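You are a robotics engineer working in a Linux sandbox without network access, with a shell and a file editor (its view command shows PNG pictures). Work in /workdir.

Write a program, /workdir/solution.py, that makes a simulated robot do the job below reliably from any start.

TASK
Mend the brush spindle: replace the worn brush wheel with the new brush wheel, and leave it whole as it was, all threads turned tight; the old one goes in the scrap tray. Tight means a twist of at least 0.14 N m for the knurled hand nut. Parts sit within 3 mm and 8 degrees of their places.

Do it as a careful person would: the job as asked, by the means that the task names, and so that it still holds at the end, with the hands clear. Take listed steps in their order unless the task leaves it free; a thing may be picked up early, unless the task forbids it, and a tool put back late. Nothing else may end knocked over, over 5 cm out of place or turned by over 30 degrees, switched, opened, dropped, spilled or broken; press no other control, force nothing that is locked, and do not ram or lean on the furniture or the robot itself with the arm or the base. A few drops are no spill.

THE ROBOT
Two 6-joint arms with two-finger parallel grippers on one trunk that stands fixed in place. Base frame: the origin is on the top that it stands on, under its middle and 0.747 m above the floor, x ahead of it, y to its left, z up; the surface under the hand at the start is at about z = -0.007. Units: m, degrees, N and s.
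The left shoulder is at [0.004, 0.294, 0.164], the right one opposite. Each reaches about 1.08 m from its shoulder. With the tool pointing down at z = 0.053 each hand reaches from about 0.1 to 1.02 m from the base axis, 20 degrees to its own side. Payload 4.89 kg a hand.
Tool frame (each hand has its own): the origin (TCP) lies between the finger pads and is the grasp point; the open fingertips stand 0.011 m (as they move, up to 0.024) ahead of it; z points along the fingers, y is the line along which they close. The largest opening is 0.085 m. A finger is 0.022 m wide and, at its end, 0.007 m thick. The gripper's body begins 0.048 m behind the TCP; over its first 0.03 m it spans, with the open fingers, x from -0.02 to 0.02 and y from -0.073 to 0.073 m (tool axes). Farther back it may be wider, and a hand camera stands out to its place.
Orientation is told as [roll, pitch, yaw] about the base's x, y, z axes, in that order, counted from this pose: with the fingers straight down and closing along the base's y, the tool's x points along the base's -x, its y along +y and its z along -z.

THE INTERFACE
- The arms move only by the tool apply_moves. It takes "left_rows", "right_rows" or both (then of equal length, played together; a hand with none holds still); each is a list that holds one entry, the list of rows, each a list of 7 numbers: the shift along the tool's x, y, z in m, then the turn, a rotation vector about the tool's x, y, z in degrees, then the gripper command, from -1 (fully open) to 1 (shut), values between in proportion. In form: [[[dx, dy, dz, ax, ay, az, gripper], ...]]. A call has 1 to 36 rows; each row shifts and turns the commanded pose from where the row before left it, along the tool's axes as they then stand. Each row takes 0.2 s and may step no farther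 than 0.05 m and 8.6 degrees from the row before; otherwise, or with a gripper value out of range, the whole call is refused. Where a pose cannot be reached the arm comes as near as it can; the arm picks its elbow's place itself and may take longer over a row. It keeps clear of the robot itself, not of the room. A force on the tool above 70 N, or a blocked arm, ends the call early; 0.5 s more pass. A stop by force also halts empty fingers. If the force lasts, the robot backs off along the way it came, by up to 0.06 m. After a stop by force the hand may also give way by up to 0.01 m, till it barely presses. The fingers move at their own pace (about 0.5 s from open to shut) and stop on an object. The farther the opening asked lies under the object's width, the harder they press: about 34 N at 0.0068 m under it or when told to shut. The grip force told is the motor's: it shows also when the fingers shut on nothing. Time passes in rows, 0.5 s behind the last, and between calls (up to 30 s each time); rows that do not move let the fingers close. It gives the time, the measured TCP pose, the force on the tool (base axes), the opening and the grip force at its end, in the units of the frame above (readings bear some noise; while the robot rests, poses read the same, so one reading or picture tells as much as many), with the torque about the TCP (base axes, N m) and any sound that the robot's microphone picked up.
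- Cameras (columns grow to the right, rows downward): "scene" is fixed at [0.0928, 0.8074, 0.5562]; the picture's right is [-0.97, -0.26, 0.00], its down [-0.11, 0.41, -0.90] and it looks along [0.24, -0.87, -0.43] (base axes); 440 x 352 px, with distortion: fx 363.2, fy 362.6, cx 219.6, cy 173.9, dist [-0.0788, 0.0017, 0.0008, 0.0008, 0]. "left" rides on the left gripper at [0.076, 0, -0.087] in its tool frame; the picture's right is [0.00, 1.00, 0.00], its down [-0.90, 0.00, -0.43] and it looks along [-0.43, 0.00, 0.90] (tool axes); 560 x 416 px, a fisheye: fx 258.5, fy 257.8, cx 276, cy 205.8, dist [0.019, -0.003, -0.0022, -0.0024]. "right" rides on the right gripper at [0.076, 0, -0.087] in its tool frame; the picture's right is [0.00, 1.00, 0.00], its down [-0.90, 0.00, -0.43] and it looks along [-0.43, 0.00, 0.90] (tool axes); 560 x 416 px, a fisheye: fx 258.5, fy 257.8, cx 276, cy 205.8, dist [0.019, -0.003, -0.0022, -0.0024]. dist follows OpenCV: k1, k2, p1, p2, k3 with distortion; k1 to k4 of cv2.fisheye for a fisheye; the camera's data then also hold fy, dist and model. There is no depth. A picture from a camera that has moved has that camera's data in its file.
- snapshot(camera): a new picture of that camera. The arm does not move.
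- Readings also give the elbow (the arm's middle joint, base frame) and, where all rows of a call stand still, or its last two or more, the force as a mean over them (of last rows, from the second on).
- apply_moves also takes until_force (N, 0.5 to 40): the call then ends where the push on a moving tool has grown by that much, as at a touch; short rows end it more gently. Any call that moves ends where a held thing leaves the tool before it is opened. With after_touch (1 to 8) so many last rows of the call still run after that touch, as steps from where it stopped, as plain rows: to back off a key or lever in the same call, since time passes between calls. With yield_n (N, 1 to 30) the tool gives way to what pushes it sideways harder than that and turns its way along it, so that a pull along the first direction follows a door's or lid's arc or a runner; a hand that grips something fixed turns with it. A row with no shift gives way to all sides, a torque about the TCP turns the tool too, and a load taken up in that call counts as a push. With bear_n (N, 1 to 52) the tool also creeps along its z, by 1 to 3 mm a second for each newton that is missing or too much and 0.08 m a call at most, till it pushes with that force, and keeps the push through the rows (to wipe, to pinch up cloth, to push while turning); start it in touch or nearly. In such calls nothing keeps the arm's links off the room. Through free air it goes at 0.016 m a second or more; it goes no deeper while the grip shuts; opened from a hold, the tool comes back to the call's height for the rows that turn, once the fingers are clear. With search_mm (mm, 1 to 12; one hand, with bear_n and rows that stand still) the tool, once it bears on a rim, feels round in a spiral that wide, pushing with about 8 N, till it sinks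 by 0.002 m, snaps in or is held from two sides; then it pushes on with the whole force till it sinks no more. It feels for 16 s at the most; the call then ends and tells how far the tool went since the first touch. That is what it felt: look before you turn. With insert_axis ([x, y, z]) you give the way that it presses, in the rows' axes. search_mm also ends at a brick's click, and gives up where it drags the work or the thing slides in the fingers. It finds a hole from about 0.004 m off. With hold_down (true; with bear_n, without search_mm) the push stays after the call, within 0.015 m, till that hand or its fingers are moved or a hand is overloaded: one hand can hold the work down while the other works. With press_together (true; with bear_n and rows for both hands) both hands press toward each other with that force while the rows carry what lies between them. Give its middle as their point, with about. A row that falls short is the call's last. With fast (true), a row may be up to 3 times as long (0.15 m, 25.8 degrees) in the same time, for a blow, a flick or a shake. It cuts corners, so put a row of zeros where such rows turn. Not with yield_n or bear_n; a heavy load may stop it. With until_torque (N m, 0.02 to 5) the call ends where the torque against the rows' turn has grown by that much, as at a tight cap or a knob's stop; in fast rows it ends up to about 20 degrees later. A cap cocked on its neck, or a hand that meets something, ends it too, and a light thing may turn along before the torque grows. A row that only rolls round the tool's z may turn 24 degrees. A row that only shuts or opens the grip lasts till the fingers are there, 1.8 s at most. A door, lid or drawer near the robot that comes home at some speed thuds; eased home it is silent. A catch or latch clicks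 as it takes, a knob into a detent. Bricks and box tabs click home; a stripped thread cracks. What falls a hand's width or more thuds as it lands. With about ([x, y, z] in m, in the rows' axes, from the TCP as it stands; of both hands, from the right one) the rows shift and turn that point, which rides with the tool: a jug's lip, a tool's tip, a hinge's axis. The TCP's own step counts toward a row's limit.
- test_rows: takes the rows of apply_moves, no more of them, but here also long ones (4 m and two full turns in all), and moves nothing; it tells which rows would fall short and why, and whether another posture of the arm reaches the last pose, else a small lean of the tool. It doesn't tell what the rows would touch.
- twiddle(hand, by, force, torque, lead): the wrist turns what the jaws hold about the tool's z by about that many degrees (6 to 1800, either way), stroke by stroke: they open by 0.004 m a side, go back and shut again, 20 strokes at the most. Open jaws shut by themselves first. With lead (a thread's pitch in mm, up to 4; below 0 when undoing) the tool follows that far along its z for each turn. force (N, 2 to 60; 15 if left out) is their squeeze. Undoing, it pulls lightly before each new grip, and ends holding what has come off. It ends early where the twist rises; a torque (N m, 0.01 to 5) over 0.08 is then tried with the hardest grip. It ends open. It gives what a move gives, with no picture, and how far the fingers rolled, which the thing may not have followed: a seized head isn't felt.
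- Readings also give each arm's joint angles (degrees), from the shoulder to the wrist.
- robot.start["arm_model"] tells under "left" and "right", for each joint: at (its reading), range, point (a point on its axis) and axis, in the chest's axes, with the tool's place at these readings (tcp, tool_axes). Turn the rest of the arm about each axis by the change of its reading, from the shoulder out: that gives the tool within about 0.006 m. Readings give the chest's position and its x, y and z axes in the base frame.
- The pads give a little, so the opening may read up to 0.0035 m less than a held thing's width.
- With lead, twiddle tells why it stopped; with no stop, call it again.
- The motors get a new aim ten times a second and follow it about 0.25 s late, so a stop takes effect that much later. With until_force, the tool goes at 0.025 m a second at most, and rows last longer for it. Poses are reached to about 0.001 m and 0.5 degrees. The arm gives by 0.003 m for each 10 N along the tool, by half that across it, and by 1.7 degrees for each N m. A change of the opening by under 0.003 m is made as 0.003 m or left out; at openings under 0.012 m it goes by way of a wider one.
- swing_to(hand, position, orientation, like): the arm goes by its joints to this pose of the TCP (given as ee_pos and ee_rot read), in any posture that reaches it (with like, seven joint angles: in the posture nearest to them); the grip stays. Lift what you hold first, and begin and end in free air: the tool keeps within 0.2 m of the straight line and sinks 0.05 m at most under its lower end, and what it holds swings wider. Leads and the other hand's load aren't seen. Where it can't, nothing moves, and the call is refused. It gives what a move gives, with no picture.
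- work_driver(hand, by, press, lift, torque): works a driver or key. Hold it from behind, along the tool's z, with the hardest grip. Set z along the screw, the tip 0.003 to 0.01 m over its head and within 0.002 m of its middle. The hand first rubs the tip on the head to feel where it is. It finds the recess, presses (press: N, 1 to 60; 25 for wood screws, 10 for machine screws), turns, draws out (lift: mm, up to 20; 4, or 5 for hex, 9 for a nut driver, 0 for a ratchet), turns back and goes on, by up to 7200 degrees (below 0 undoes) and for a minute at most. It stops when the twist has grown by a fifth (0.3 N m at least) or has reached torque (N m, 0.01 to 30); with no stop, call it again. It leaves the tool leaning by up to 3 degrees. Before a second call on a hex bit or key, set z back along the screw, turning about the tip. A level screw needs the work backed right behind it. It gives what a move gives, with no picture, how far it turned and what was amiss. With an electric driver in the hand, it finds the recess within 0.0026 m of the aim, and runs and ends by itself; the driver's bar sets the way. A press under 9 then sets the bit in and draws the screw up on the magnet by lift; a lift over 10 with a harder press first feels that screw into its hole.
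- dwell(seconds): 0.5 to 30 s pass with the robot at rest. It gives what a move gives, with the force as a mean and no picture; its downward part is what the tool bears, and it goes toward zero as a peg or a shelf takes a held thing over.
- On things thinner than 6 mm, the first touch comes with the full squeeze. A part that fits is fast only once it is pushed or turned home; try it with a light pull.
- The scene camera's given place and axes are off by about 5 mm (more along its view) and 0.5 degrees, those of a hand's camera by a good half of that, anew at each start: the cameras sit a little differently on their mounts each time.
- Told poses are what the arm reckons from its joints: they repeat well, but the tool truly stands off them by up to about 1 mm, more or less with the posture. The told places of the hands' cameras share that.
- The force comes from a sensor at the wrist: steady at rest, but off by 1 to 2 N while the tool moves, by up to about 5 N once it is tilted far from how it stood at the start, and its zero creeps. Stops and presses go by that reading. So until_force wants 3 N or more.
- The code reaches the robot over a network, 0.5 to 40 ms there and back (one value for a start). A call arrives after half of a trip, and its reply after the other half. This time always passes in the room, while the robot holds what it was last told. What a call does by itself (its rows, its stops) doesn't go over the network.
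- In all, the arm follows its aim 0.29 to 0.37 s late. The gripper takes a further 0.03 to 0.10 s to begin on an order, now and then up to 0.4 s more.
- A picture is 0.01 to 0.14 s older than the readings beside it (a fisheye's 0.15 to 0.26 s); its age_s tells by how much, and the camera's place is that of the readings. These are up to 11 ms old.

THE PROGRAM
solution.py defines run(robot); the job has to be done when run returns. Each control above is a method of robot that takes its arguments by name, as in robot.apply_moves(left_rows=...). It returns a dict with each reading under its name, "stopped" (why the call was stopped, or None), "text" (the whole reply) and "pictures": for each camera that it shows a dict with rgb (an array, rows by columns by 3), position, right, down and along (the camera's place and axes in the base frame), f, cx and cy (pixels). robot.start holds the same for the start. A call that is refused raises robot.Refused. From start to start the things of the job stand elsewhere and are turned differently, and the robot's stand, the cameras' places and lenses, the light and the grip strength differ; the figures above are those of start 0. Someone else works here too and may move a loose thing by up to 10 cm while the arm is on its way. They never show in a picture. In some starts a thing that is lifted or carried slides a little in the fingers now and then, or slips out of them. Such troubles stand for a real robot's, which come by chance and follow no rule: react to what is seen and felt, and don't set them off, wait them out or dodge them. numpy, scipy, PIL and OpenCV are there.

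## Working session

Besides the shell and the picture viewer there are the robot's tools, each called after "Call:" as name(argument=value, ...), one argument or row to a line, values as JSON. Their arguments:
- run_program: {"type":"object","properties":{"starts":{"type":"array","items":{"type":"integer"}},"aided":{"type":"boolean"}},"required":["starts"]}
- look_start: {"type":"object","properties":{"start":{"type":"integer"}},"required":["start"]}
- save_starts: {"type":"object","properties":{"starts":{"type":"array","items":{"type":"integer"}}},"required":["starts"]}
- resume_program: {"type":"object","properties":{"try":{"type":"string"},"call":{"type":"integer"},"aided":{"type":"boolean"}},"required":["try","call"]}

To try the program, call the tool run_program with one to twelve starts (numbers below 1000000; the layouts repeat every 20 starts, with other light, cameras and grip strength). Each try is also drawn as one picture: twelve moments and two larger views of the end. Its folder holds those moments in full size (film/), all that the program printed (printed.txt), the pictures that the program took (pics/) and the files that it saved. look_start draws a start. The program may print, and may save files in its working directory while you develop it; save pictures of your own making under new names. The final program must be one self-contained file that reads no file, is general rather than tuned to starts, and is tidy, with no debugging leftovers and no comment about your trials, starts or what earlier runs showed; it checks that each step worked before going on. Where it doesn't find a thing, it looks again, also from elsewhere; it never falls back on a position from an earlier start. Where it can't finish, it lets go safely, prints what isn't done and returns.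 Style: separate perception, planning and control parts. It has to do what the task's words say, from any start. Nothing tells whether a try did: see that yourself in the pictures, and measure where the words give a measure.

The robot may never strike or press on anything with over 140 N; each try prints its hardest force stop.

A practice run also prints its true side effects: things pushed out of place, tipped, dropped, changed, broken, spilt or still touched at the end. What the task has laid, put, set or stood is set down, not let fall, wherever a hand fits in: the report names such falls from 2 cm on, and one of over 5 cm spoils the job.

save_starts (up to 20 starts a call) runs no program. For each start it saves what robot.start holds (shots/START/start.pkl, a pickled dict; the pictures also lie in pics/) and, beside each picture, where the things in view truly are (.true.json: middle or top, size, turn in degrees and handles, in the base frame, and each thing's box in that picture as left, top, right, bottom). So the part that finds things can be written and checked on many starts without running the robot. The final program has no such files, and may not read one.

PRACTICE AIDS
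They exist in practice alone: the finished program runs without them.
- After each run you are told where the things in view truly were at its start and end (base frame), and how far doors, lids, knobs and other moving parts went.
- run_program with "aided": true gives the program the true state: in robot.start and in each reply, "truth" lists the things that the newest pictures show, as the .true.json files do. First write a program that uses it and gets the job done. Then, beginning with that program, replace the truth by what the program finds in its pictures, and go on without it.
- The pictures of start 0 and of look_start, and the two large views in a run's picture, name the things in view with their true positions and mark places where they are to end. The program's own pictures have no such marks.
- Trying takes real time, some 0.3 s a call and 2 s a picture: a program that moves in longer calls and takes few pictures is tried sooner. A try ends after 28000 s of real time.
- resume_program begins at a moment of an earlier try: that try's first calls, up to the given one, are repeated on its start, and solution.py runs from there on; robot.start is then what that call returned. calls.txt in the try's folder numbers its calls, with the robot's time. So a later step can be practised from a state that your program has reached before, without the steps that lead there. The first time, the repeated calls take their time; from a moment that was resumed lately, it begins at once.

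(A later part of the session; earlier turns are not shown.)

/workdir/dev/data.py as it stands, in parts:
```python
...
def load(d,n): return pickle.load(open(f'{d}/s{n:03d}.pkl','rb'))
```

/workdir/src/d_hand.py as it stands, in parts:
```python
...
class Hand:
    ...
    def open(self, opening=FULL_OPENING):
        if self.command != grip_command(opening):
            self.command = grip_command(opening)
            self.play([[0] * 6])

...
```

```bash
cd /workdir && cat src/e_job.py src/z_dev.py dev/build.sh dev/lg.sh dev/slides.py
```

```text
# =======================================================================================
# Control: the job
# =======================================================================================

ATTEMPTS = 5
HOVER = 0.05
ABOVE_PIN = PIN_TOP + 0.014
STROKE = 2 * ROLL_LIMIT
TIGHT = 0.30               # N m; the task asks for 0.14


class Job:
    def __init__(self, robot):
        self.robot = robot
        self.hand = Hand(robot, "left")
        self.bench = None
        self.hold = None
        self.shaft_corner = 0.0
        self.work_yaw = {}     # for each lean, the yaw at which the hand works on the spindle

    def steps(self):
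        yield "find the spindle, the tray and the new wheel", self.survey
        for part in (CAP, NUT, FLANGE, BUFFING, SPACER):
            yield f"take off the {part.name}", partial(self.strip, part)
        yield "lay the worn brush wheel in the scrap tray", self.scrap
        for part in (NEW, SPACER, BUFFING, FLANGE):
            yield f"fit the {part.name}", partial(self.fit, part)
        yield "screw the hand nut tight", self.fit_nut
        yield "press the end cap on", self.fit_cap

    # ----- getting about and finding things -----

    def travel(self, goal):
        hand = self.hand
        hand.move(*self.bench.route(hand.pose, goal, hand.opening, self.hold))
        if self.hold and not hand.holds(self.hold.part):
            raise Trouble(f"the {self.hold.part.name} slipped in the fingers")

    def first_reachable(self, poses):
        hand = self.hand
        for pose in islice(poses, 10):
            way = self.bench.route(hand.pose, pose.shifted(HOVER * UP), hand.opening, self.hold)
            if hand.can_follow(way + [pose]):
                return pose
        raise Trouble("no pose was within the arm's reach")

    def views_from(self, lookouts):
        self.hand.open()
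        views = []
        for place in lookouts:
            goal = Pose(np.array(place))
            if self.bench:
                self.travel(goal)
            else:
                self.hand.move(self.hand.pose.at(goal.tcp[2]), goal)
            views.append(self.hand.look())
        return views

    def survey(self):
        right = Hand(self.robot, "right")
        right.move(Pose(RIGHT_PARK))
        views = self.views_from(LOOKOUTS)
        cap = find_spindle(views)
        if cap is None:
            views += self.views_from(FURTHER_LOOKOUTS)
            cap = find_spindle(views)
        if cap is None:
            raise Trouble("the spindle was not found")
        top = at_height(cap, max(cap[2], CAP.seat - 0.005) + CAP.height)
        close_views = []
        for shift, yaw, lean in MOUNT_VIEWS:
            self.hand.play(self.hand.rows_through([Pose(top + shift, yaw, lean)]))
            close_views.append(self.hand.look())
        self.hand.mount, cap = calibrate(close_views + views, cap)
        for view in views:
            view.remount(self.hand.mount)
        bench = Bench(cap - CAP.seat * UP)
        bench.tray = find_tray(views, bench.table)
        wheels = likely_places(views, NEW, bench.table)
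        if wheels:
            bench.loose[NEW] = wheels[0]
        bench.map_clutter(*bare_table(views, bench.table))
        self.bench = bench

    def check_spindle(self):
        """See the topmost part on the spindle from above, and follow the stand if it moved."""
        bench, part = self.bench, self.bench.stack[-1]
        view = self.hand.look()
        seen = fit_part(view, part, bench.seat(part), LEVEL, 0.004)
        note("spindle", part, seen, bench.seat(part))
        return view, seen

    def find(self, part):
        """Look all over the table for a part and note its place."""
        bench = self.bench
        bench.loose.pop(part, None)
        for lookouts in (LOOKOUTS, FURTHER_LOOKOUTS):
            for foot in likely_places(self.views_from(lookouts), part, bench.table):
                if all(apart(foot, place) > other.radius for other, place in bench.loose.items()):
                    bench.loose[part] = foot
                    return
        raise Trouble(f"the {part.name} was not found")

    def measure_hold(self):
        """See how the part sits in the fingers now."""
        hand, hold = self.hand, self.hold
        view = hand.look()
        pose = hand.pose
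        foot = pose.tcp + hand.axes @ hold.foot
        seen = fit_part(view, hold.part, foot, turn(pose.yaw * UP).T[:1], 0.004)
        note("hold", hold.part, seen, foot)

    # ----- handling loose parts -----

    def pick_up(self, part, lean):
        hand, bench = self.hand, self.bench
        hold = Hold.planned(part, lean)
        hand.open()
        for _ in range(4):
            if part not in bench.loose:
                self.find(part)
            foot = bench.loose[part]
            liked = self.work_yaw.get(lean, 0.0)
            pose = self.first_reachable(pose for _, pose in bench.grips(hold, foot, liked))
            self.travel(pose.shifted(HOVER * UP))
            view = hand.look()
            seen = locate_part(view, part, foot, 0.02) or locate_part(view, part, foot, 0.12)
            if seen is None:
                del bench.loose[part]
                continue
            note("table", part, seen, foot)
            bench.loose[part] = seen.foot
            if apart(seen.foot, foot) < 0.008:
                break
        else:
            raise Trouble(f"the {part.name} was not found")
        if part.keyed:
            hold = replace(hold, corner=hexagon_angle(view, part, seen)[0] - pose.yaw)
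        pose = hold.pose(seen.foot, pose.yaw)
        hand.open(part.width + 0.02)
        hand.move(pose.shifted(0.03 * UP))
        if hand.feel(pose, 5) and hand.pose.tcp[2] > pose.tcp[2] + 0.002:
            raise Trouble(f"the fingers met something above the {part.name}")
        hand.settle(pose)
        self.close_on(hold, seen.foot)
        del bench.loose[part]

    def close_on(self, hold, foot):
        hand = self.hand
        hand.shut_on(hold.part)
        offset = hand.axes.T @ (foot - hand.pose.tcp)
        self.hold = replace(hold, foot=offset * [1, 0, 1])
        self.measure_hold()

    def let_go(self, rise):
        hand = self.hand
        hand.open(self.hold.part.width + 0.018)
        self.hold = None
        hand.move(hand.pose.shifted(rise * UP))

    def set_down(self, pose):
        hand, hold = self.hand, self.hold
        self.travel(pose.shifted(0.03 * UP))
        if not (hand.feel(pose.shifted(0.006 * UP), 4)
                or hand.feel(pose.shifted(-0.008 * UP), 3.5, step=0.002)):
            raise Trouble(f"the {hold.part.name} did not come to stand")
        if not hand.holds(hold.part):
            raise Trouble(f"the {hold.part.name} slipped out of the fingers")
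        note("set", hold.part, Sighting(hand.pose.tcp, None, 0), pose.tcp)
        if hand.pose.tcp[2] > pose.tcp[2] + 0.01:
            raise Trouble(f"something is under the {hold.part.name}")
        self.bench.loose[hold.part] = hold.foot_at(pose)
        self.let_go(HOVER)

    def park(self):
        self.set_down(self.first_reachable(self.bench.parking_places(self.hold, self.hand.pose.yaw)))

    # ----- taking the stack apart -----

    def take_off(self, part, lean=0.0):
        hand, bench = self.hand, self.bench
        hold = Hold.planned(part, lean)
        if lean not in self.work_yaw:
            grips = bench.grips(Hold.planned(WORN, lean), bench.seat(WORN), 0.0, ignored=["spindle"])
            self.work_yaw[lean] = self.first_reachable(pose for _, pose in grips).yaw
        yaw = self.work_yaw[lean]
        hand.open()
        self.travel(hold.pose(bench.seat(part), yaw).at(bench.table + PIN_TOP + 0.04))
        if part.keyed:
            hand.move(hold.pose(bench.seat(part), yaw).shifted(0.03 * UP))
        view, seen = self.check_spindle()
        if part.keyed:
            self.shaft_corner = hexagon_angle(view, part, seen)[0]
        pose = hold.pose(bench.seat(part), yaw)
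        hand.open(part.width + 0.018)
        if part is NUT:
            pose = pose.rolled_to(-ROLL_LIMIT)
            hand.roll(hand.pose.yaw - pose.yaw)
        if hand.feel(pose, 5) and hand.pose.tcp[2] > pose.tcp[2] + 0.002:
            raise Trouble(f"the fingers met something above the {part.name}")
        hand.settle(pose)
        self.close_on(hold, bench.seat(part))
        if part is NUT:
            self.unscrew()
        if part is CAP and hand.feel(hand.pose.shifted(0.02 * UP), 40, step=0.003):
            hand.play(hand.rows_through([hand.pose.shifted(0.02 * UP)], step=0.002))
        if hand.feel(self.hold.pose(bench.spindle + ABOVE_PIN * UP, hand.pose.yaw), 12):
            raise Trouble(f"the {part.name} did not come off the shaft")
        if not hand.holds(part):
            raise Trouble(f"the {part.name} slipped out of the fingers")
        bench.stack.remove(part)
        if part is NUT:
            hand.roll(hand.pose.yaw - yaw)

    def regrip_nut(self, roll):
        """Open, roll the last joint to the given angle and take the nut again."""
        hand = self.hand
        pose = Pose(at_height(self.bench.spindle, hand.pose.tcp[2])).rolled_to(roll)
        hand.open(NUT.width + 0.012)
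        hand.roll(hand.pose.yaw - pose.yaw)
        hand.settle(pose)
        hand.shut_on(NUT)
        self.hold = replace(self.hold, foot=self.hold.foot * [0, 0, 1])

    def resists_pull(self):
        """Whether what is held stays where it is under a light pull."""
        return self.hand.feel(self.hand.pose.shifted(0.004 * UP), 4, step=0.001)

    def unscrew(self):
        hand = self.hand
        for stroke in range(12):
            if stroke:
                self.regrip_nut(-ROLL_LIMIT)
            if hand.roll(-STROKE, -PITCH * STROKE / 360):
                raise Trouble("the hand nut did not turn")
            if stroke >= 4 and not self.resists_pull():
                return
        raise Trouble("the hand nut did not come off its thread")

    def strip(self, part):
        if part in self.bench.stack:
            self.take_off(part)
            self.park()

    def scrap(self):
        bench = self.bench
        if WORN in bench.stack:
            self.take_off(WORN, WHEEL_LEAN)
        else:
            self.pick_up(WORN, WHEEL_LEAN)
        grips = bench.grips(self.hold, bench.tray[0], self.hand.pose.yaw, ignored=["tray"])
        self.set_down(self.first_reachable(pose for _, pose in grips))
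        self.hand.open()
        self.hand.move(self.hand.pose.at(bench.table + 0.2))
        self.hand.look()

    # ----- building it up again -----

    def lower_on_shaft(self, yaw, depth):
        """Thread the held part over the pin and down till its foot rests at `depth`."""
        hand, bench, part = self.hand, self.bench, self.hold.part
        above = self.hold.pose(bench.spindle + (PIN_TOP + 0.005) * UP, yaw)
        hand.move(above)
        hand.settle(above)
        self.measure_hold()
        for shift, twist in NUDGES:
            def pose(height):
                foot = bench.spindle + turn(yaw * UP) @ (*shift, height)
                return self.hold.pose(foot, yaw + twist * part.keyed)

            def height():
                return self.hold.foot_at(hand.pose)[2] - bench.table

            hand.settle(pose(height()))
            stages = [(SHAFT_TOP + 0.004, 0.005), (SHAFT_TOP - 0.008, 0.002), (depth + 0.004, 0.005)]
            stages = [s for s in stages if depth + 0.003 < s[0] < height()] + [(depth - 0.005, 0.002)]
            for goal, step in stages:
                if hand.feel(pose(goal), 5, step):
                    break
                hand.settle(pose(goal))
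            note("lower", part, Sighting(self.hold.foot_at(hand.pose), None, 0), bench.spindle + depth * UP)
            if not hand.holds(part):
                raise Trouble(f"the {part.name} slipped out of the fingers")
            if abs(height() - depth) < 0.0025:
                return
            hand.move(pose(height() + 0.005))
            self.measure_hold()
        raise Trouble(f"the {part.name} did not go down the shaft")

    def bring(self, part, lean=0.0):
        """Fetch a part to above the pin; gives the yaw at which it fits the shaft."""
        bench = self.bench
        self.pick_up(part, lean)
        yaw = self.work_yaw[lean]
        if part.keyed:
            yaws = self.shaft_corner - self.hold.corner + np.arange(0, 360, 60)
            grips = bench.grips(self.hold, bench.seat(part), yaw, yaws, ["spindle"])
            yaw = self.first_reachable(pose for _, pose in grips).yaw
        self.travel(self.hold.pose(bench.spindle + ABOVE_PIN * UP, yaw))
        return yaw

    def leave_on_spindle(self):
        self.bench.stack.append(self.hold.part)
        self.let_go(self.bench.table + PIN_TOP + 0.05 - self.hand.pose.tcp[2])

    def fit(self, part):
        self.lower_on_shaft(self.bring(part, WHEEL_LEAN if part is NEW else 0.0), part.seat)
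        self.leave_on_spindle()

    def fit_nut(self):
        hand = self.hand
        self.bring(NUT)
        yaw = hand.pose.rolled_to(ROLL_LIMIT).yaw
        hand.roll(hand.pose.yaw - yaw)
        self.lower_on_shaft(yaw, THREAD_TOP)
        for stroke in range(12):
            if stroke:
                self.regrip_nut(ROLL_LIMIT)
            if hand.roll(STROKE, PITCH * STROKE / 360, until_torque=0.09) and self.tighten():
                break
            if stroke == 0 and not self.resists_pull():
                raise Trouble("the hand nut did not take its thread")
        else:
            raise Trouble("the hand nut did not come tight")
        note("nut", NUT, Sighting(self.hold.foot_at(hand.pose), None, 0), self.bench.seat(NUT))
        self.leave_on_spindle()

    def tighten(self):
        """Turn on in small steps as far as the wrist can; True once the twist is reached."""
        hand = self.hand
        while hand.read("joint angles")[-1] > -ROLL_LIMIT:
            hand.roll(4.0 if hand.read("ft_torque")[2] < 0.6 * TIGHT else 2.0)
            if hand.read("ft_torque")[2] > TIGHT:
                hand.rest()
                if hand.read("ft_torque")[2] > 0.9 * TIGHT:
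                    return True
        return False

    def fit_cap(self):
        hand, bench = self.hand, self.bench
        if CAP not in bench.stack:
            self.lower_on_shaft(self.bring(CAP), CAP.seat + 0.002)
            self.leave_on_spindle()
        hand.open(0.0)
        top = replace(hand.pose, tcp=bench.seat(CAP) + (CAP.height + fingertip_reach(0.0)) * UP)
        hand.move(top.shifted(0.006 * UP))
        for force in (15, 25, 40):
            hand.feel(top.shifted(-0.02 * UP), force, step=0.002)
            note("cap " + str(hand.reply.get("heard")), CAP, Sighting(hand.pose.tcp, None, 0), top.tcp)
            if "snap" in str(hand.reply.get("heard")):
                break
        else:
            raise Trouble("the end cap did not snap on")
        hand.move(top.shifted(0.1 * UP))
        hand.open()
        hand.look()


NUDGES = (((0, 0), 0), ((0.001, 0), 0), ((-0.001, 0), 0), ((0, 0), 12), ((0, 0), -12),
          ((0, 0.001), 0), ((0, -0.001), 0), ((0, 0), 24), ((0, 0), -24))


def run(robot):
    job = Job(robot)
    for name, step in job.steps():
        log("STEP", name)
        step()


import pickle, time, traceback, sys
_T0 = time.time()
_LOG = open("log.txt", "w")
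_STATE = {"truth": {}, "n": 0, "snap": 0, "t": 0}
def log(*a):
    print(*a, file=_LOG, flush=True)
def _f(x, k=1, d=1):
    return "[" + " ".join(f"{v*k:.{d}f}" for v in np.ravel(x)) + "]"
_NAMES = {"end cap": "end cap", "hand nut": "knurled hand nut", "spacer": "brass spacer"}
def note(tag, part, seen, expected):
    t = _STATE["truth"].get(_NAMES.get(part.name, part.name))
    err = "" if t is None else f"vs truth {_f(seen.foot + part.height / 2 * UP - t['centre'], 1000)} tilt {t['tilt']} yaw {t['yaw']}"
    log("NOTE", tag, part.name, f"snap {_STATE['snap'] - 1}", _f(seen.foot - expected, 1000), f"sup {seen.support:.2f}", err)
class Proxy:
    def __init__(s, r):
        s.r = r; s.start = r.start; s.Refused = r.Refused; s.last = r.start
    def __getattr__(s, name):
        def call(**kw):
            who = ">".join(f.name for f in traceback.extract_stack()[-6:-1] if f.name not in ("run", "play", "<module>", "_run"))
            out = getattr(s.r, name)(**kw)
            _STATE["n"] += 1
            if "truth" in out:
                _STATE["truth"] = {t["name"]: t for t in out["truth"]}
            if name == "snapshot":
                pic = dict(out["pictures"][kw["camera"]]); L = s.last
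                pic.update(ee_pos=L["left_ee_pos"], ee_rot=L["left_ee_rot"], opening=L["left_opening"], truth=out.get("truth"), who=who, mount=_STATE["job"].hand.mount, hold=_STATE["job"].hold and astuple(_STATE["job"].hold), spindle=_STATE["job"].bench and _STATE["job"].bench.spindle)
                pickle.dump(pic, open(f"s{_STATE['snap']:03d}.pkl", "wb")); log(_STATE["n"], "SNAP", _STATE["snap"], who); _STATE["snap"] += 1
            elif name == "test_rows":
                log(_STATE["n"], "TEST", out["text"][:150].replace("\n", " "))
            else:
                s.last = L = out
                extra = {a: b for a, b in L.items() if not a.startswith(("left", "right", "chest", "stopped")) and a not in ("text", "pictures", "truth", "time", "arm_model")}
                hold = _STATE["job"].hold; w = ""
                t = hold and _STATE["truth"].get(_NAMES.get(hold.part.name, hold.part.name))
                if t:
                    R = attitude(*L["left_ee_rot"][::-1]); H = turn(L["left_ee_rot"][2] * UP)
                    w = f"| in hand {_f(H.T @ (np.array(t['centre']) - hold.part.height / 2 * UP - L['left_ee_pos'] - R @ hold.foot), 1000)} t{t['tilt']}"
                log(_STATE["n"], f"t{L['time']}", who[-38:], _f(L["left_ee_pos"], 1000), _f(L["left_ee_rot"]), "F", _f(L.get("left_mean force", L["left_wrist_force"])), "Tz", L["left_ft_torque"][2], "op", L["left_opening"], L["left_gripper_force"], ("STOP " + L["stopped"][:130]) if L["stopped"] else "", extra or "", w)
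            return out
        return call
_run = run
_init = Job.__init__
def _init2(self, robot):
    _STATE["job"] = self; _init(self, robot)
Job.__init__ = _init2
def run(robot):
    p = Proxy(robot)
    try:
        _run(p)
    except Exception as e:
        log(traceback.format_exc()); print("FAILED", repr(e)[:200])
        if isinstance(e, Trouble):
            _STATE["job"].hand.look()
    print(f"robot {p.last['time']} s, real {time.time() - _T0:.0f} s, calls {_STATE['n']}")
cd /workdir; cat src/a_head.py src/b_see.py src/c_plan.py src/d_hand.py src/e_job.py src/z_dev.py > solution.py; python3 -m pyflakes solution.py 2>/dev/null; python3 -c "compile(open('solution.py').read(),'s','exec')"
# usage: lg.sh run n [skip]
grep -v "^ \|^Trace\|^$\|TEST\|SNAP\|>rest" runs/$1/log.txt | head -n -${3:-0} | tail -$2 | sed 's/stopped in row/r/; s/(left hand): the force on the tool changed by[^|{]*/force /; s/(left hand): //; s/; the commanded pose[^|{]*/ /; s/^\([0-9]* t[0-9.]*\) [a-z_>]*>\([a-z_]*>[a-z_]*\) /\1 \2 /; s/  */ /g' | cut -c1-210
import re,sys,numpy as np
for d in sys.argv[1:]:
    prev=None; step=''
    for l in open(d+'/log.txt'):
        if l.startswith('STEP'): step=l[5:].strip()
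        m=re.search(r'in hand \[(.*)\] t(\d+)',l)
        if l.startswith('NOTE table'):
            v=np.array(re.search(r'\[(.*?)\]',l).group(1).split(),float)
            if np.abs(v).max()>6: print(d[5:],l.strip()[:90])
        if not m:
            if re.match(r'\d+ t',l): prev=None
            continue
        v=np.array(m.group(1).split()+[m.group(2)],float)
        if prev is not None and np.abs(v-prev).max()>1.9 and 'lower_on' not in l: print(d[5:],step,' '.join(l.split()[:3]),prev,v)
        prev=v
```

```bash
cd /workdir && ls runs/011_start3 | head -20; ls runs/011_start3/film; cat dev/t6.py; cat dev/data.py; ls dev; cat runs/011_start3/printed.txt
```

```text
calls.txt
film
film.png
log.txt
pics
printed.txt
s000.pkl
s001.pkl
s002.pkl
s003.pkl
s004.pkl
s005.pkl
s006.pkl
s007.pkl
s008.pkl
s009.pkl
s010.pkl
s011.pkl
s012.pkl
s013.pkl
00_0s.png
01_22s.png
02_52s.png
03_82s.png
04_107s.png
05_138s.png
06_181s.png
07_226s.png
08_285s.png
09_352s.png
10_458s.png
11_553s.png
exec(open('dev/data.py').read())
from collections import defaultdict
from multiprocessing import Pool
cal=pickle.load(open('dev/cal.pkl','rb'))
items=defaultdict(list)
for d,(m,S,off,notes) in cal.items():
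    for tag,name,n in dict.fromkeys(notes):
        p=load(d,int(n)); part=PARTS[name]; t=tr(p,part,p['ee_pos'])
        if t is None or t['tilt']>1: continue
        on=apart(t['foot'],S)<0.01; h=t['foot'][2]-S[2]
        if on and tag=='hold' and not (h>0.175 or abs(h-part.seat)<0.002): continue
        if tag=='spindle' and not on: continue
        ctx=tag+('' if tag!='hold' else '_pin' if h>0.175 else '_sp' if on else '_tab')
        c=t['foot']+(off if on else 0)
        if ctx!='hold_pin': c[2]=S[2]+(part.seat if on else 0)
        items[name].append((ctx,View(p,m),c,turn(p['ee_rot'][2]*UP),t['yaw']))
def ev(a):
    name,part=a; R=defaultdict(list)
    for ctx,v,c,H,yaw in items[name]:
        keep=(lambda o:np.abs(o@H[:,1])<0.8*part.width/2) if 'hold' in ctx else None
        x=fit_part(v,part,c,LEVEL,0.004,keep=keep); y=fit_part(v,part,x.foot,np.eye(3),0.001,keep=keep)
        R[ctx].append([*(H.T@(x.foot-c))[:2]*1000,x.support,(y.foot[2]-c[2])*1000,wrap(hexagon_angle(v,part,x)-yaw-30,60) if part.keyed else 0])
    s=f'{name} {part.rims} {part.profile}\n'
    for ctx,r in sorted(R.items()):
        r=np.array(r); s+=f'   {ctx:9s}{len(r):3d} x {r[:,0].mean():5.2f}±{r[:,0].std():.2f} y {r[:,1].mean():5.2f}±{r[:,1].std():.2f} sup {r[:,2].mean():.2f} min {r[:,2].min():.2f} z {r[:,3].mean():5.1f}±{r[:,3].std():.1f}'+(f' hex {r[:,4].mean():.1f} max {abs(r[:,4]).max():.1f}' if part.keyed else '')+'\n'
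    return s
exec(sys.argv[1])
with Pool(os.cpu_count()) as P: print(''.join(P.map(ev,J)))
import pickle,sys,time,glob,os
exec(open('src/a_head.py').read()+open('src/b_see.py').read()+open('src/c_plan.py').read())
np.set_printoptions(precision=2,suppress=True,linewidth=170)
NAMES={"hand nut": "knurled hand nut", "spacer": "brass spacer"}
def tr(d,part,near):
    ts=[t for t in d['truth'] if t['name']==NAMES.get(part.name,part.name)]
    if not ts: return None
    t=min(ts,key=lambda t:np.linalg.norm(np.array(t['centre'])-near)); t['foot']=np.array(t['centre'])-[0,0,part.height/2]; return t
PARTS={p.name:p for p in (CAP,NUT,FLANGE,SPACER,BUFFING,WORN,NEW)}
def load(d,n): return pickle.load(open(f'{d}/s{n:03d}.pkl','rb'))
M007.npy
build.sh
cal.pkl
data.py
e1.py
e2.py
e3.py
e4.py
e5.py
e6.py
e7.py
e8.py
e9.py
lg.sh
lib.py
lib2.py
mont.py
pr.sh
slides.py
t1.py
t2.py
t3.py
t4.py
t5.py
t6.py
robot 553.4 s, real 625 s, calls 425
```

View /workdir/start0/pics/000_scene.png

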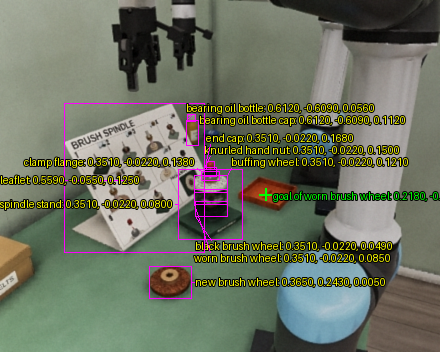

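View /workdir/runs/011_start3/film.png

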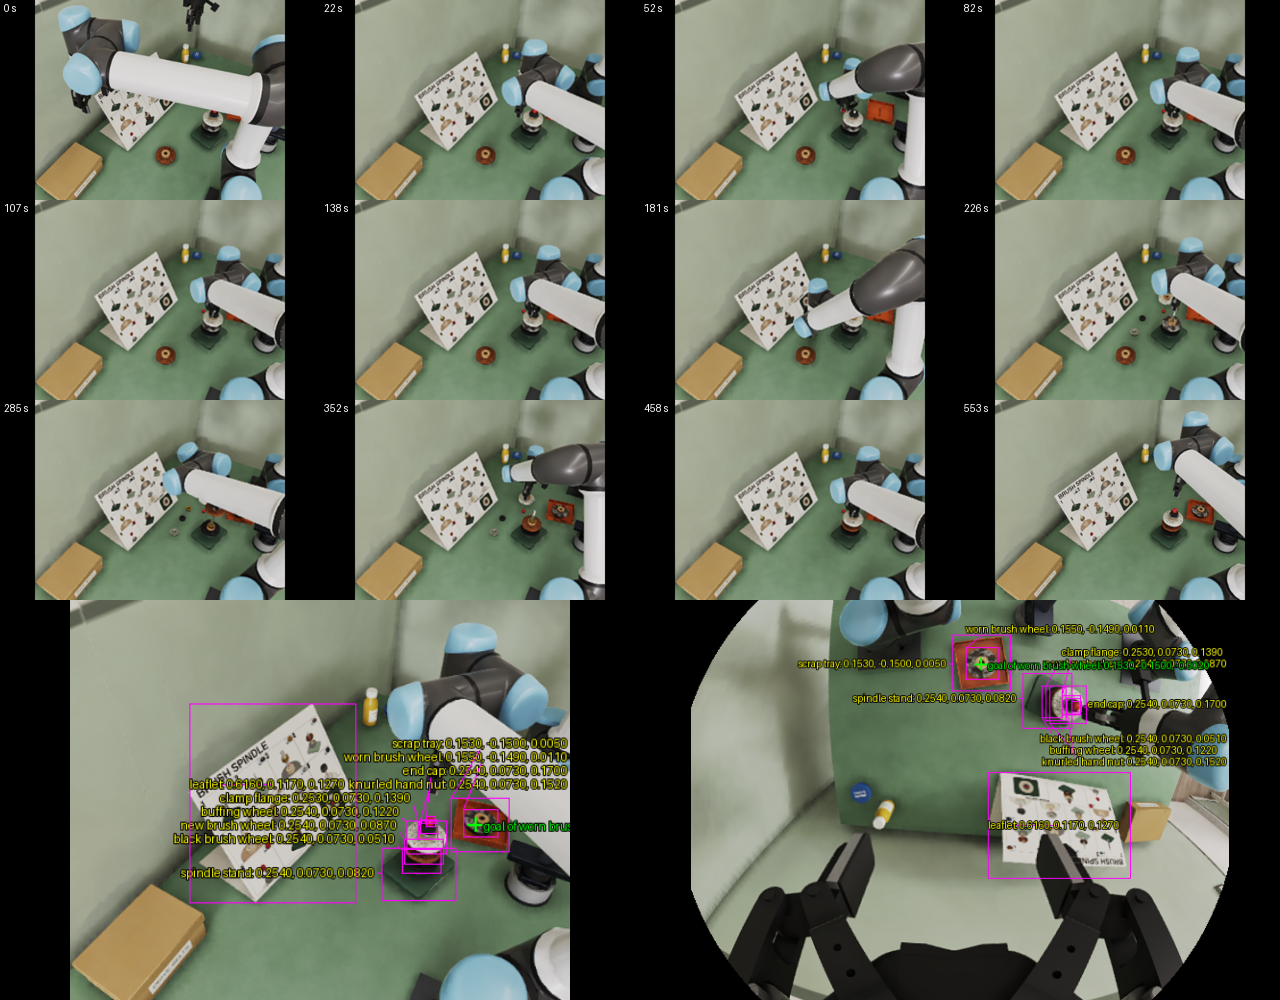

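```bash
cd /workdir && grep -n "STEP\|NOTE" runs/011_start3/log.txt | cut -c1-140; cat dev/t5.py; cat dev/mont.py
```

```text
1:STEP find the spindle, the tray and the new wheel
33:STEP take off the end cap
38:NOTE spindle end cap snap 10 [0.0 0.0 0.0] sup 0.99 vs truth [-0.6 0.1 -1.2] tilt 0 yaw -109.0
45:NOTE hold end cap snap 11 [0.2 -0.0 0.0] sup 0.89 vs truth [-0.4 0.1 -1.3] tilt 0 yaw -110.0
52:NOTE set end cap snap 11 [-0.2 0.0 0.3] sup 0.00 vs truth [-0.2 0.9 24.2] tilt 0 yaw -21.0
55:STEP take off the hand nut
60:NOTE spindle hand nut snap 12 [0.5 0.1 0.0] sup 0.60 vs truth [-0.1 0.2 -1.4] tilt 0 yaw -109.0
70:NOTE hold hand nut snap 13 [0.6 -0.3 0.0] sup 0.49 vs truth [-0.0 -0.4 -1.4] tilt 0 yaw -109.0
114:NOTE set hand nut snap 13 [0.3 0.1 0.2] sup 0.00 vs truth [-0.7 0.1 24.2] tilt 0 yaw -121.0
117:STEP take off the clamp flange
122:NOTE spindle clamp flange snap 14 [-0.1 0.2 0.0] sup 0.61 vs truth [-0.7 0.2 -0.6] tilt 0 yaw -109.0
131:NOTE hold clamp flange snap 15 [-0.1 0.0 0.0] sup 0.66 vs truth [-0.7 0.3 -1.6] tilt 0 yaw -108.0
137:NOTE set clamp flange snap 15 [-0.2 0.3 0.4] sup 0.00 vs truth [-0.2 0.3 21.5] tilt 0 yaw -108.0
140:STEP take off the buffing wheel
146:NOTE spindle buffing wheel snap 16 [0.2 0.6 0.0] sup 0.65 vs truth [-0.3 0.6 -1.6] tilt 0 yaw -109.0
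155:NOTE hold buffing wheel snap 17 [-0.2 0.0 0.0] sup 0.63 vs truth [-0.7 0.4 -1.6] tilt 0 yaw -108.0
161:NOTE set buffing wheel snap 17 [0.4 0.0 -0.2] sup 0.00 vs truth [-0.5 1.0 38.1] tilt 0 yaw -108.0
164:STEP take off the spacer
169:NOTE spindle spacer snap 18 [-0.2 0.6 0.0] sup 0.79 vs truth [-0.8 0.6 -1.5] tilt 0 yaw -109.0
178:NOTE hold spacer snap 19 [-0.2 0.0 0.0] sup 0.61 vs truth [-0.8 0.5 -1.5] tilt 0 yaw -108.0
184:NOTE set spacer snap 19 [0.0 0.1 1.6] sup 0.00 vs truth [-0.9 0.2 25.7] tilt 0 yaw -62.0
187:STEP lay the worn brush wheel in the scrap tray
194:NOTE spindle worn brush wheel snap 20 [-0.1 0.4 0.0] sup 0.85 vs truth [-0.7 0.5 -1.5] tilt 0 yaw -109.0
203:NOTE hold worn brush wheel snap 21 [-0.0 0.0 0.0] sup 0.48 vs truth [-0.6 0.8 -1.5] tilt 0 yaw -108.0
209:NOTE set worn brush wheel snap 21 [0.2 -0.5 -0.1] sup 0.00 vs truth [5.3 0.0 40.0] tilt 0 yaw -108.0
216:STEP fit the new brush wheel
221:NOTE table new brush wheel snap 23 [0.6 -0.2 0.0] sup 1.00 vs truth [-0.4 -0.2 -1.4] tilt 0 yaw -131.0
229:NOTE hold new brush wheel snap 24 [-0.2 -0.0 0.0] sup 0.41 vs truth [-0.6 -0.2 -1.4] tilt 0 yaw -131.0
238:NOTE hold new brush wheel snap 25 [-0.1 -0.0 0.0] sup 0.43 vs truth [0.1 -0.2 -1.6] tilt 0 yaw -107.0
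250:NOTE lower new brush wheel snap 25 [0.2 -0.0 -0.1] sup 0.00 vs truth [-0.4 0.0 -1.6] tilt 0 yaw -108.0
253:STEP fit the spacer
259:NOTE table spacer snap 26 [0.2 0.5 0.0] sup 0.85 vs truth [-0.8 0.5 -1.4] tilt 0 yaw -62.0
269:NOTE hold spacer snap 27 [0.0 -0.0 0.0] sup 0.72 vs truth [-0.7 0.5 -1.4] tilt 0 yaw -61.0
275:NOTE hold spacer snap 28 [-0.6 0.0 0.0] sup 0.61 vs truth [-0.3 0.2 -1.6] tilt 0 yaw -16.0
287:NOTE lower spacer snap 28 [0.3 0.0 0.3] sup 0.00 vs truth [-0.3 0.1 -1.2] tilt 0 yaw -16.0
290:STEP fit the buffing wheel
296:NOTE table buffing wheel snap 29 [0.4 0.2 0.0] sup 0.67 vs truth [-0.6 1.2 -1.4] tilt 0 yaw -108.0
306:NOTE hold buffing wheel snap 30 [0.0 0.0 0.0] sup 0.60 vs truth [-0.6 0.9 -1.4] tilt 0 yaw -107.0
312:NOTE hold buffing wheel snap 31 [-0.0 -0.0 0.0] sup 0.56 vs truth [-0.7 0.1 -1.1] tilt 0 yaw -106.0
320:NOTE lower buffing wheel snap 31 [-0.4 -0.3 0.3] sup 0.00 vs truth [-1.0 0.8 -1.3] tilt 0 yaw -106.0
323:STEP fit the clamp flange
329:NOTE table clamp flange snap 32 [0.3 0.9 0.0] sup 0.62 vs truth [0.3 0.9 -1.4] tilt 0 yaw -108.0
336:NOTE hold clamp flange snap 33 [-0.5 0.1 0.0] sup 0.74 vs truth [-0.2 0.1 -1.4] tilt 0 yaw -108.0
344:NOTE hold clamp flange snap 34 [-0.6 -0.0 0.0] sup 0.57 vs truth [-0.5 0.5 -1.4] tilt 0 yaw -93.0
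357:NOTE lower clamp flange snap 34 [0.1 -0.3 -0.2] sup 0.00 vs truth [0.5 0.8 -1.8] tilt 0 yaw -93.0
360:STEP screw the hand nut tight
366:NOTE table hand nut snap 35 [0.5 0.6 0.0] sup 0.69 vs truth [-0.5 0.6 -0.9] tilt 0 yaw -121.0
376:NOTE hold hand nut snap 36 [0.4 0.2 0.0] sup 0.54 vs truth [-0.1 0.9 -0.9] tilt 0 yaw -121.0
385:NOTE hold hand nut snap 37 [0.4 -0.5 0.0] sup 0.53 vs truth [0.4 -0.4 -0.9] tilt 1 yaw -27.0
391:NOTE lower hand nut snap 37 [0.0 0.4 -0.1] sup 0.00 vs truth [-0.6 0.5 -1.3] tilt 0 yaw -27.0
435:NOTE nut hand nut snap 37 [0.1 0.2 -0.1] sup 0.00 vs truth [-0.5 0.2 -1.5] tilt 0 yaw -29.0
438:STEP press the end cap on
444:NOTE table end cap snap 38 [-0.1 0.3 0.0] sup 1.00 vs truth [-0.1 1.3 -0.9] tilt 0 yaw -21.0
454:NOTE hold end cap snap 39 [0.5 -0.1 0.0] sup 0.96 vs truth [0.2 0.5 -0.9] tilt 0 yaw -21.0
462:NOTE hold end cap snap 40 [0.5 0.0 0.0] sup 0.96 vs truth [-0.2 0.1 -1.4] tilt 0 yaw -5.0
471:NOTE lower end cap snap 40 [0.0 0.1 -0.7] sup 0.00 vs truth [-0.6 0.2 -0.9] tilt 0 yaw -6.0
477:NOTE cap None end cap snap 40 [0.5 -0.8 1.6] sup 0.00 vs truth [-0.1 -0.7 39.1] tilt 0 yaw -6.0
479:NOTE cap snap end cap snap 40 [-0.2 -0.6 0.7] sup 0.00 vs truth [-0.8 -0.5 39.2] tilt 0 yaw -6.0
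exec(open('dev/data.py').read())
import re
out={}
for d in sorted(glob.glob('runs/01[01]_*')):
    P=[load(d,i) for i in range(10)]; V=[View(p) for p in P]
    T={t['name']:t for p in P for t in p['truth']}
    z=np.mean([T[NAMES.get(p.name,p.name)]['centre'][2]-p.height/2-p.seat for p in (CAP,NUT,FLANGE,BUFFING,WORN)])
    c=np.array([*T['end cap']['centre'][:2],z+CAP.seat])
    m,f=calibrate(V,c,True); m0,f0=calibrate(V,c); m1,f1=calibrate(V[3:],c); m2,f2=calibrate(V[3:],c,True)
    print(d,(f-c)*1000,(f0-c)*1000,(f1-c)*1000,m[:3]*1000,m[3:],m2[:3]*1000,m2[3:])
    notes=[re.match(r'NOTE (\w+) (.*) snap (\d+)',l).groups() for l in open(d+'/log.txt') if re.match('NOTE (hold|table|spindle)',l)]
    out[d]=(m2,f2-CAP.seat*UP,f2-c,notes)
pickle.dump(out,open('dev/cal.pkl','wb'))
import sys,cv2,numpy as np
out=sys.argv[1]; cols=int(sys.argv[2]); sc=float(sys.argv[3]); fs=sys.argv[4:]
ims=[cv2.resize(cv2.imread(f),None,fx=sc,fy=sc,interpolation=cv2.INTER_CUBIC) for f in fs]
h=max(m.shape[0] for m in ims); w=max(m.shape[1] for m in ims)
M=np.zeros((h*((len(ims)+cols-1)//cols),w*cols,3),np.uint8)
for i,m in enumerate(ims):
    cv2.putText(m,'/'.join(fs[i].split('/')[-2:]),(3,14),0,0.45,(0,255,255),1)
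    M[i//cols*h:i//cols*h+m.shape[0],i%cols*w:i%cols*w+m.shape[1]]=m
cv2.imwrite(out,M)
```

```bash
cd /workdir && ls shots | tr '\n' ' '; python3 - <<'E'
import json,glob
for s in range(20):
    T={}
    for f in glob.glob(f'shots/{s}/pics/*.true.json'):
        j=json.load(open(f))
        for t in (j if isinstance(j,list) else j.get('things',j)):
            T.setdefault(t['name'],t)
    g=lambda n: T.get(n,{}).get('centre')
    print(s,g('spindle stand'),g('worn brush wheel') and round(g('worn brush wheel')[2]-g('spindle stand')[2],3),g('scrap tray'),g('new brush wheel'))
E
```

```text
0 1 10 11 12 13 14 15 16 17 18 19 2 3 4 5 6 7 8 9 0 [0.351, -0.022, 0.08] 0.005 None [0.365, 0.243, 0.005]
1 [0.43, 0.059, 0.085] 0.004 None [0.227, 0.304, 0.01]
2 [0.209, 0.055, 0.088] 0.004 [0.33, -0.124, 0.011] [0.337, 0.188, 0.013]
3 [0.254, 0.073, 0.082] 0.005 None [0.386, 0.28, 0.007]
4 [0.254, 0.011, 0.08] 0.005 None [0.291, 0.171, 0.005]
5 [0.235, 0.122, 0.081] 0.005 [0.19, -0.107, 0.005] [0.275, 0.291, 0.006]
6 [0.343, 0.14, 0.082] 0.005 None [0.23, 0.299, 0.007]
7 [0.32, -0.024, 0.082] 0.004 None [0.333, 0.199, 0.007]
8 [0.349, 0.12, 0.082] 0.004 [0.338, -0.115, 0.005] [0.309, 0.282, 0.007]
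9 [0.312, 0.054, 0.08] 0.004 [0.332, -0.131, 0.003] [0.263, 0.246, 0.005]
10 [0.452, 0.096, 0.081] 0.005 [0.443, -0.1, 0.004] [0.253, 0.027, 0.006]
11 [0.232, 0.207, 0.087] 0.004 None [0.449, 0.143, 0.012]
12 [0.449, 0.137, 0.081] 0.004 [0.261, -0.018, 0.004] [0.271, 0.149, 0.005]
13 [0.407, 0.209, 0.082] 0.005 [0.315, -0.089, 0.005] [0.366, 0.372, 0.007]
14 [0.368, 0.116, 0.08] 0.004 None [0.357, 0.322, 0.004]
15 [0.394, 0.168, 0.085] 0.004 [0.425, -0.036, 0.008] [0.212, 0.326, 0.009]
16 [0.355, 0.084, 0.084] 0.005 [0.344, -0.127, 0.008] [0.463, 0.252, 0.009]
17 [0.377, 0.262, 0.079] 0.005 [0.344, 0.015, 0.002] [0.222, 0.479, 0.004]
18 [0.339, 0.157, 0.079] 0.005 None [0.472, 0.031, 0.004]
19 [0.443, 0.301, 0.084] 0.004 [0.387, 0.001, 0.007] [0.197, 0.19, 0.008]
```

```bash
cd /workdir && time python3 dev/t6.py "
sp=((.0152,.0008),(.0152,.0102),(.0145,.011)); fl=((.0224,.0008),(.0224,.0082),(.0217,.009))
J=[('spacer',SPACER),('spacer',replace(SPACER,rims=((.0146,.011),(.009,.011)))),('spacer',replace(SPACER,rims=((.0146,.011),(.009,.011)),profile=sp)),('spacer',replace(SPACER,rims=((.009,.011),),profile=sp)),
('clamp flange',FLANGE),('clamp flange',replace(FLANGE,rims=((.0218,.009),(.009,.009)))),('clamp flange',replace(FLANGE,rims=((.0218,.009),(.009,.009)),profile=fl)),('clamp flange',replace(FLANGE,rims=((.009,.009),),profile=fl)),
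('hand nut',replace(NUT,profile=((.0163,.0005),(.0163,.0135)))),('hand nut',replace(NUT,rims=((.0053,.014),),profile=((.0163,.0005),(.0163,.0135))))]"
```

```text
spacer ((0.0152, 0.011), (0.0088, 0.011)) ()
   hold_pin   8 x -0.20±0.35 y -0.12±0.58 sup 0.76 min 0.69 z  -1.7±0.9
   hold_sp   12 x -0.39±0.42 y -0.17±0.42 sup 0.69 min 0.65 z   0.7±0.9
   hold_tab   8 x -0.34±0.76 y -0.06±0.28 sup 0.82 min 0.78 z  -1.2±0.4
   spindle   12 x -0.11±0.22 y  0.19±0.23 sup 0.79 min 0.74 z   0.6±1.3
   table      8 x -0.19±0.77 y -0.04±0.37 sup 0.80 min 0.71 z  -4.7±0.6
spacer ((0.0146, 0.011), (0.009, 0.011)) ()
   hold_pin   8 x -0.08±0.67 y -0.12±0.48 sup 0.79 min 0.71 z   0.6±1.7
   hold_sp   12 x  0.28±0.39 y -0.25±0.46 sup 0.66 min 0.61 z  -0.3±0.8
   hold_tab   8 x  0.16±0.84 y -0.23±0.29 sup 0.77 min 0.66 z   0.1±1.9
   spindle   12 x -0.29±0.25 y  0.03±0.34 sup 0.76 min 0.73 z   6.5±1.1
   table      8 x -0.11±0.70 y -0.22±0.23 sup 0.83 min 0.79 z   0.9±0.8
spacer ((0.0146, 0.011), (0.009, 0.011)) ((0.0152, 0.0008), (0.0152, 0.0102), (0.0145, 0.011))
   hold_pin   8 x  0.10±0.56 y -0.19±0.49 sup 0.78 min 0.71 z  -1.1±1.3
   hold_sp   12 x  0.22±0.41 y -0.23±0.44 sup 0.67 min 0.61 z  -0.0±0.7
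   hold_tab   8 x  0.12±0.81 y -0.22±0.26 sup 0.82 min 0.76 z  -0.6±0.2
   spindle   12 x  0.17±0.20 y -0.01±0.25 sup 0.70 min 0.62 z   2.1±1.4
   table      8 x  0.03±0.72 y -0.22±0.24 sup 0.85 min 0.80 z  -1.5±0.4
spacer ((0.009, 0.011),) ((0.0152, 0.0008), (0.0152, 0.0102), (0.0145, 0.011))
   hold_pin   8 x  0.28±0.39 y -0.20±0.49 sup 0.85 min 0.78 z  -1.0±0.7
   hold_sp   12 x  0.04±0.41 y -0.20±0.43 sup 0.70 min 0.55 z  -0.1±0.6
   hold_tab   8 x  0.11±0.78 y -0.23±0.26 sup 0.87 min 0.78 z  -0.3±0.3
   spindle   12 x  0.23±0.19 y -0.02±0.26 sup 0.76 min 0.73 z   1.0±1.2
   table      8 x  0.25±0.72 y -0.31±0.29 sup 0.77 min 0.71 z  -3.3±0.5
clamp flange ((0.0224, 0.009), (0.009, 0.009)) ()
   hold_pin   7 x -0.06±0.55 y -0.17±0.30 sup 0.70 min 0.62 z  -1.4±0.6
   hold_sp   14 x  0.49±0.73 y -0.24±0.36 sup 0.65 min 0.49 z  -2.0±2.0
   hold_tab   7 x  0.01±0.39 y  0.06±0.22 sup 0.78 min 0.58 z  -1.6±0.5
   spindle   14 x -0.09±0.17 y  0.13±0.36 sup 0.66 min 0.57 z  -3.0±2.2
   table      7 x  0.16±0.51 y  0.04±0.52 sup 0.63 min 0.57 z  -4.3±0.6
clamp flange ((0.0218, 0.009), (0.009, 0.009)) ()
   hold_pin   7 x -0.25±0.43 y -0.20±0.30 sup 0.78 min 0.74 z   0.3±1.3
   hold_sp   14 x  0.51±0.36 y -0.22±0.38 sup 0.77 min 0.72 z  -2.0±0.4
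   hold_tab   7 x -0.14±0.45 y  0.04±0.23 sup 0.81 min 0.74 z   0.6±0.9
   spindle   14 x -0.05±0.50 y  0.10±0.34 sup 0.72 min 0.60 z  -1.0±2.5
   table      7 x -0.16±0.55 y -0.03±0.33 sup 0.82 min 0.78 z  -0.1±0.5
clamp flange ((0.0218, 0.009), (0.009, 0.009)) ((0.0224, 0.0008), (0.0224, 0.0082), (0.0217, 0.009))
   hold_pin   7 x -0.02±0.52 y -0.20±0.27 sup 0.77 min 0.68 z  -0.8±1.0
   hold_sp   14 x  0.43±0.33 y -0.21±0.36 sup 0.75 min 0.68 z  -1.5±0.3
   hold_tab   7 x -0.02±0.36 y  0.06±0.22 sup 0.77 min 0.72 z  -0.4±0.8
   spindle   14 x -0.28±0.60 y  0.26±0.35 sup 0.65 min 0.59 z  -0.8±1.5
   table      7 x -0.13±0.55 y -0.06±0.34 sup 0.83 min 0.80 z  -1.2±0.6
clamp flange ((0.009, 0.009),) ((0.0224, 0.0008), (0.0224, 0.0082), (0.0217, 0.009))
   hold_pin   7 x  0.24±0.59 y -0.22±0.29 sup 0.84 min 0.81 z  -0.6±0.4
   hold_sp   14 x  0.28±0.31 y -0.17±0.35 sup 0.82 min 0.74 z  -1.0±0.3
   hold_tab   7 x  0.24±0.34 y  0.04±0.18 sup 0.85 min 0.71 z  -0.8±0.4
   spindle   14 x  0.08±0.20 y -0.15±0.38 sup 0.67 min 0.58 z  -3.5±1.7
   table      7 x  0.24±0.43 y -0.42±0.44 sup 0.70 min 0.67 z  -2.8±0.5
hand nut () ((0.0163, 0.0005), (0.0163, 0.0135))
   hold_pin   7 x -0.42±0.43 y  0.14±0.29 sup 0.81 min 0.76 z  -2.0±0.4
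   hold_sp   14 x -0.16±0.34 y  0.14±0.44 sup 0.64 min 0.52 z  -1.5±1.3
   hold_tab   7 x -0.05±0.57 y -0.18±0.52 sup 0.88 min 0.78 z  -1.6±0.2
   spindle   14 x -0.04±0.16 y -0.14±0.12 sup 0.95 min 0.90 z  -0.9±0.4
   table      7 x  0.13±0.40 y -0.08±0.42 sup 0.98 min 0.96 z  -0.9±0.6
hand nut ((0.0053, 0.014),) ((0.0163, 0.0005), (0.0163, 0.0135))
   hold_pin   7 x  0.11±0.56 y -0.01±0.63 sup 0.69 min 0.62 z   0.6±1.4
   hold_sp   14 x  0.12±0.34 y  0.28±0.41 sup 0.63 min 0.53 z  -1.9±0.8
   hold_tab   7 x -0.43±0.51 y  0.10±0.55 sup 0.80 min 0.74 z  -1.5±0.3
   spindle   14 x -0.08±0.18 y -0.03±0.15 sup 0.81 min 0.73 z  -0.9±0.5
   table      7 x -0.12±0.36 y  0.18±0.43 sup 0.95 min 0.92 z  -0.3±0.7

real	0m6.410s
user	0m9.871s
sys	0m0.630s
```

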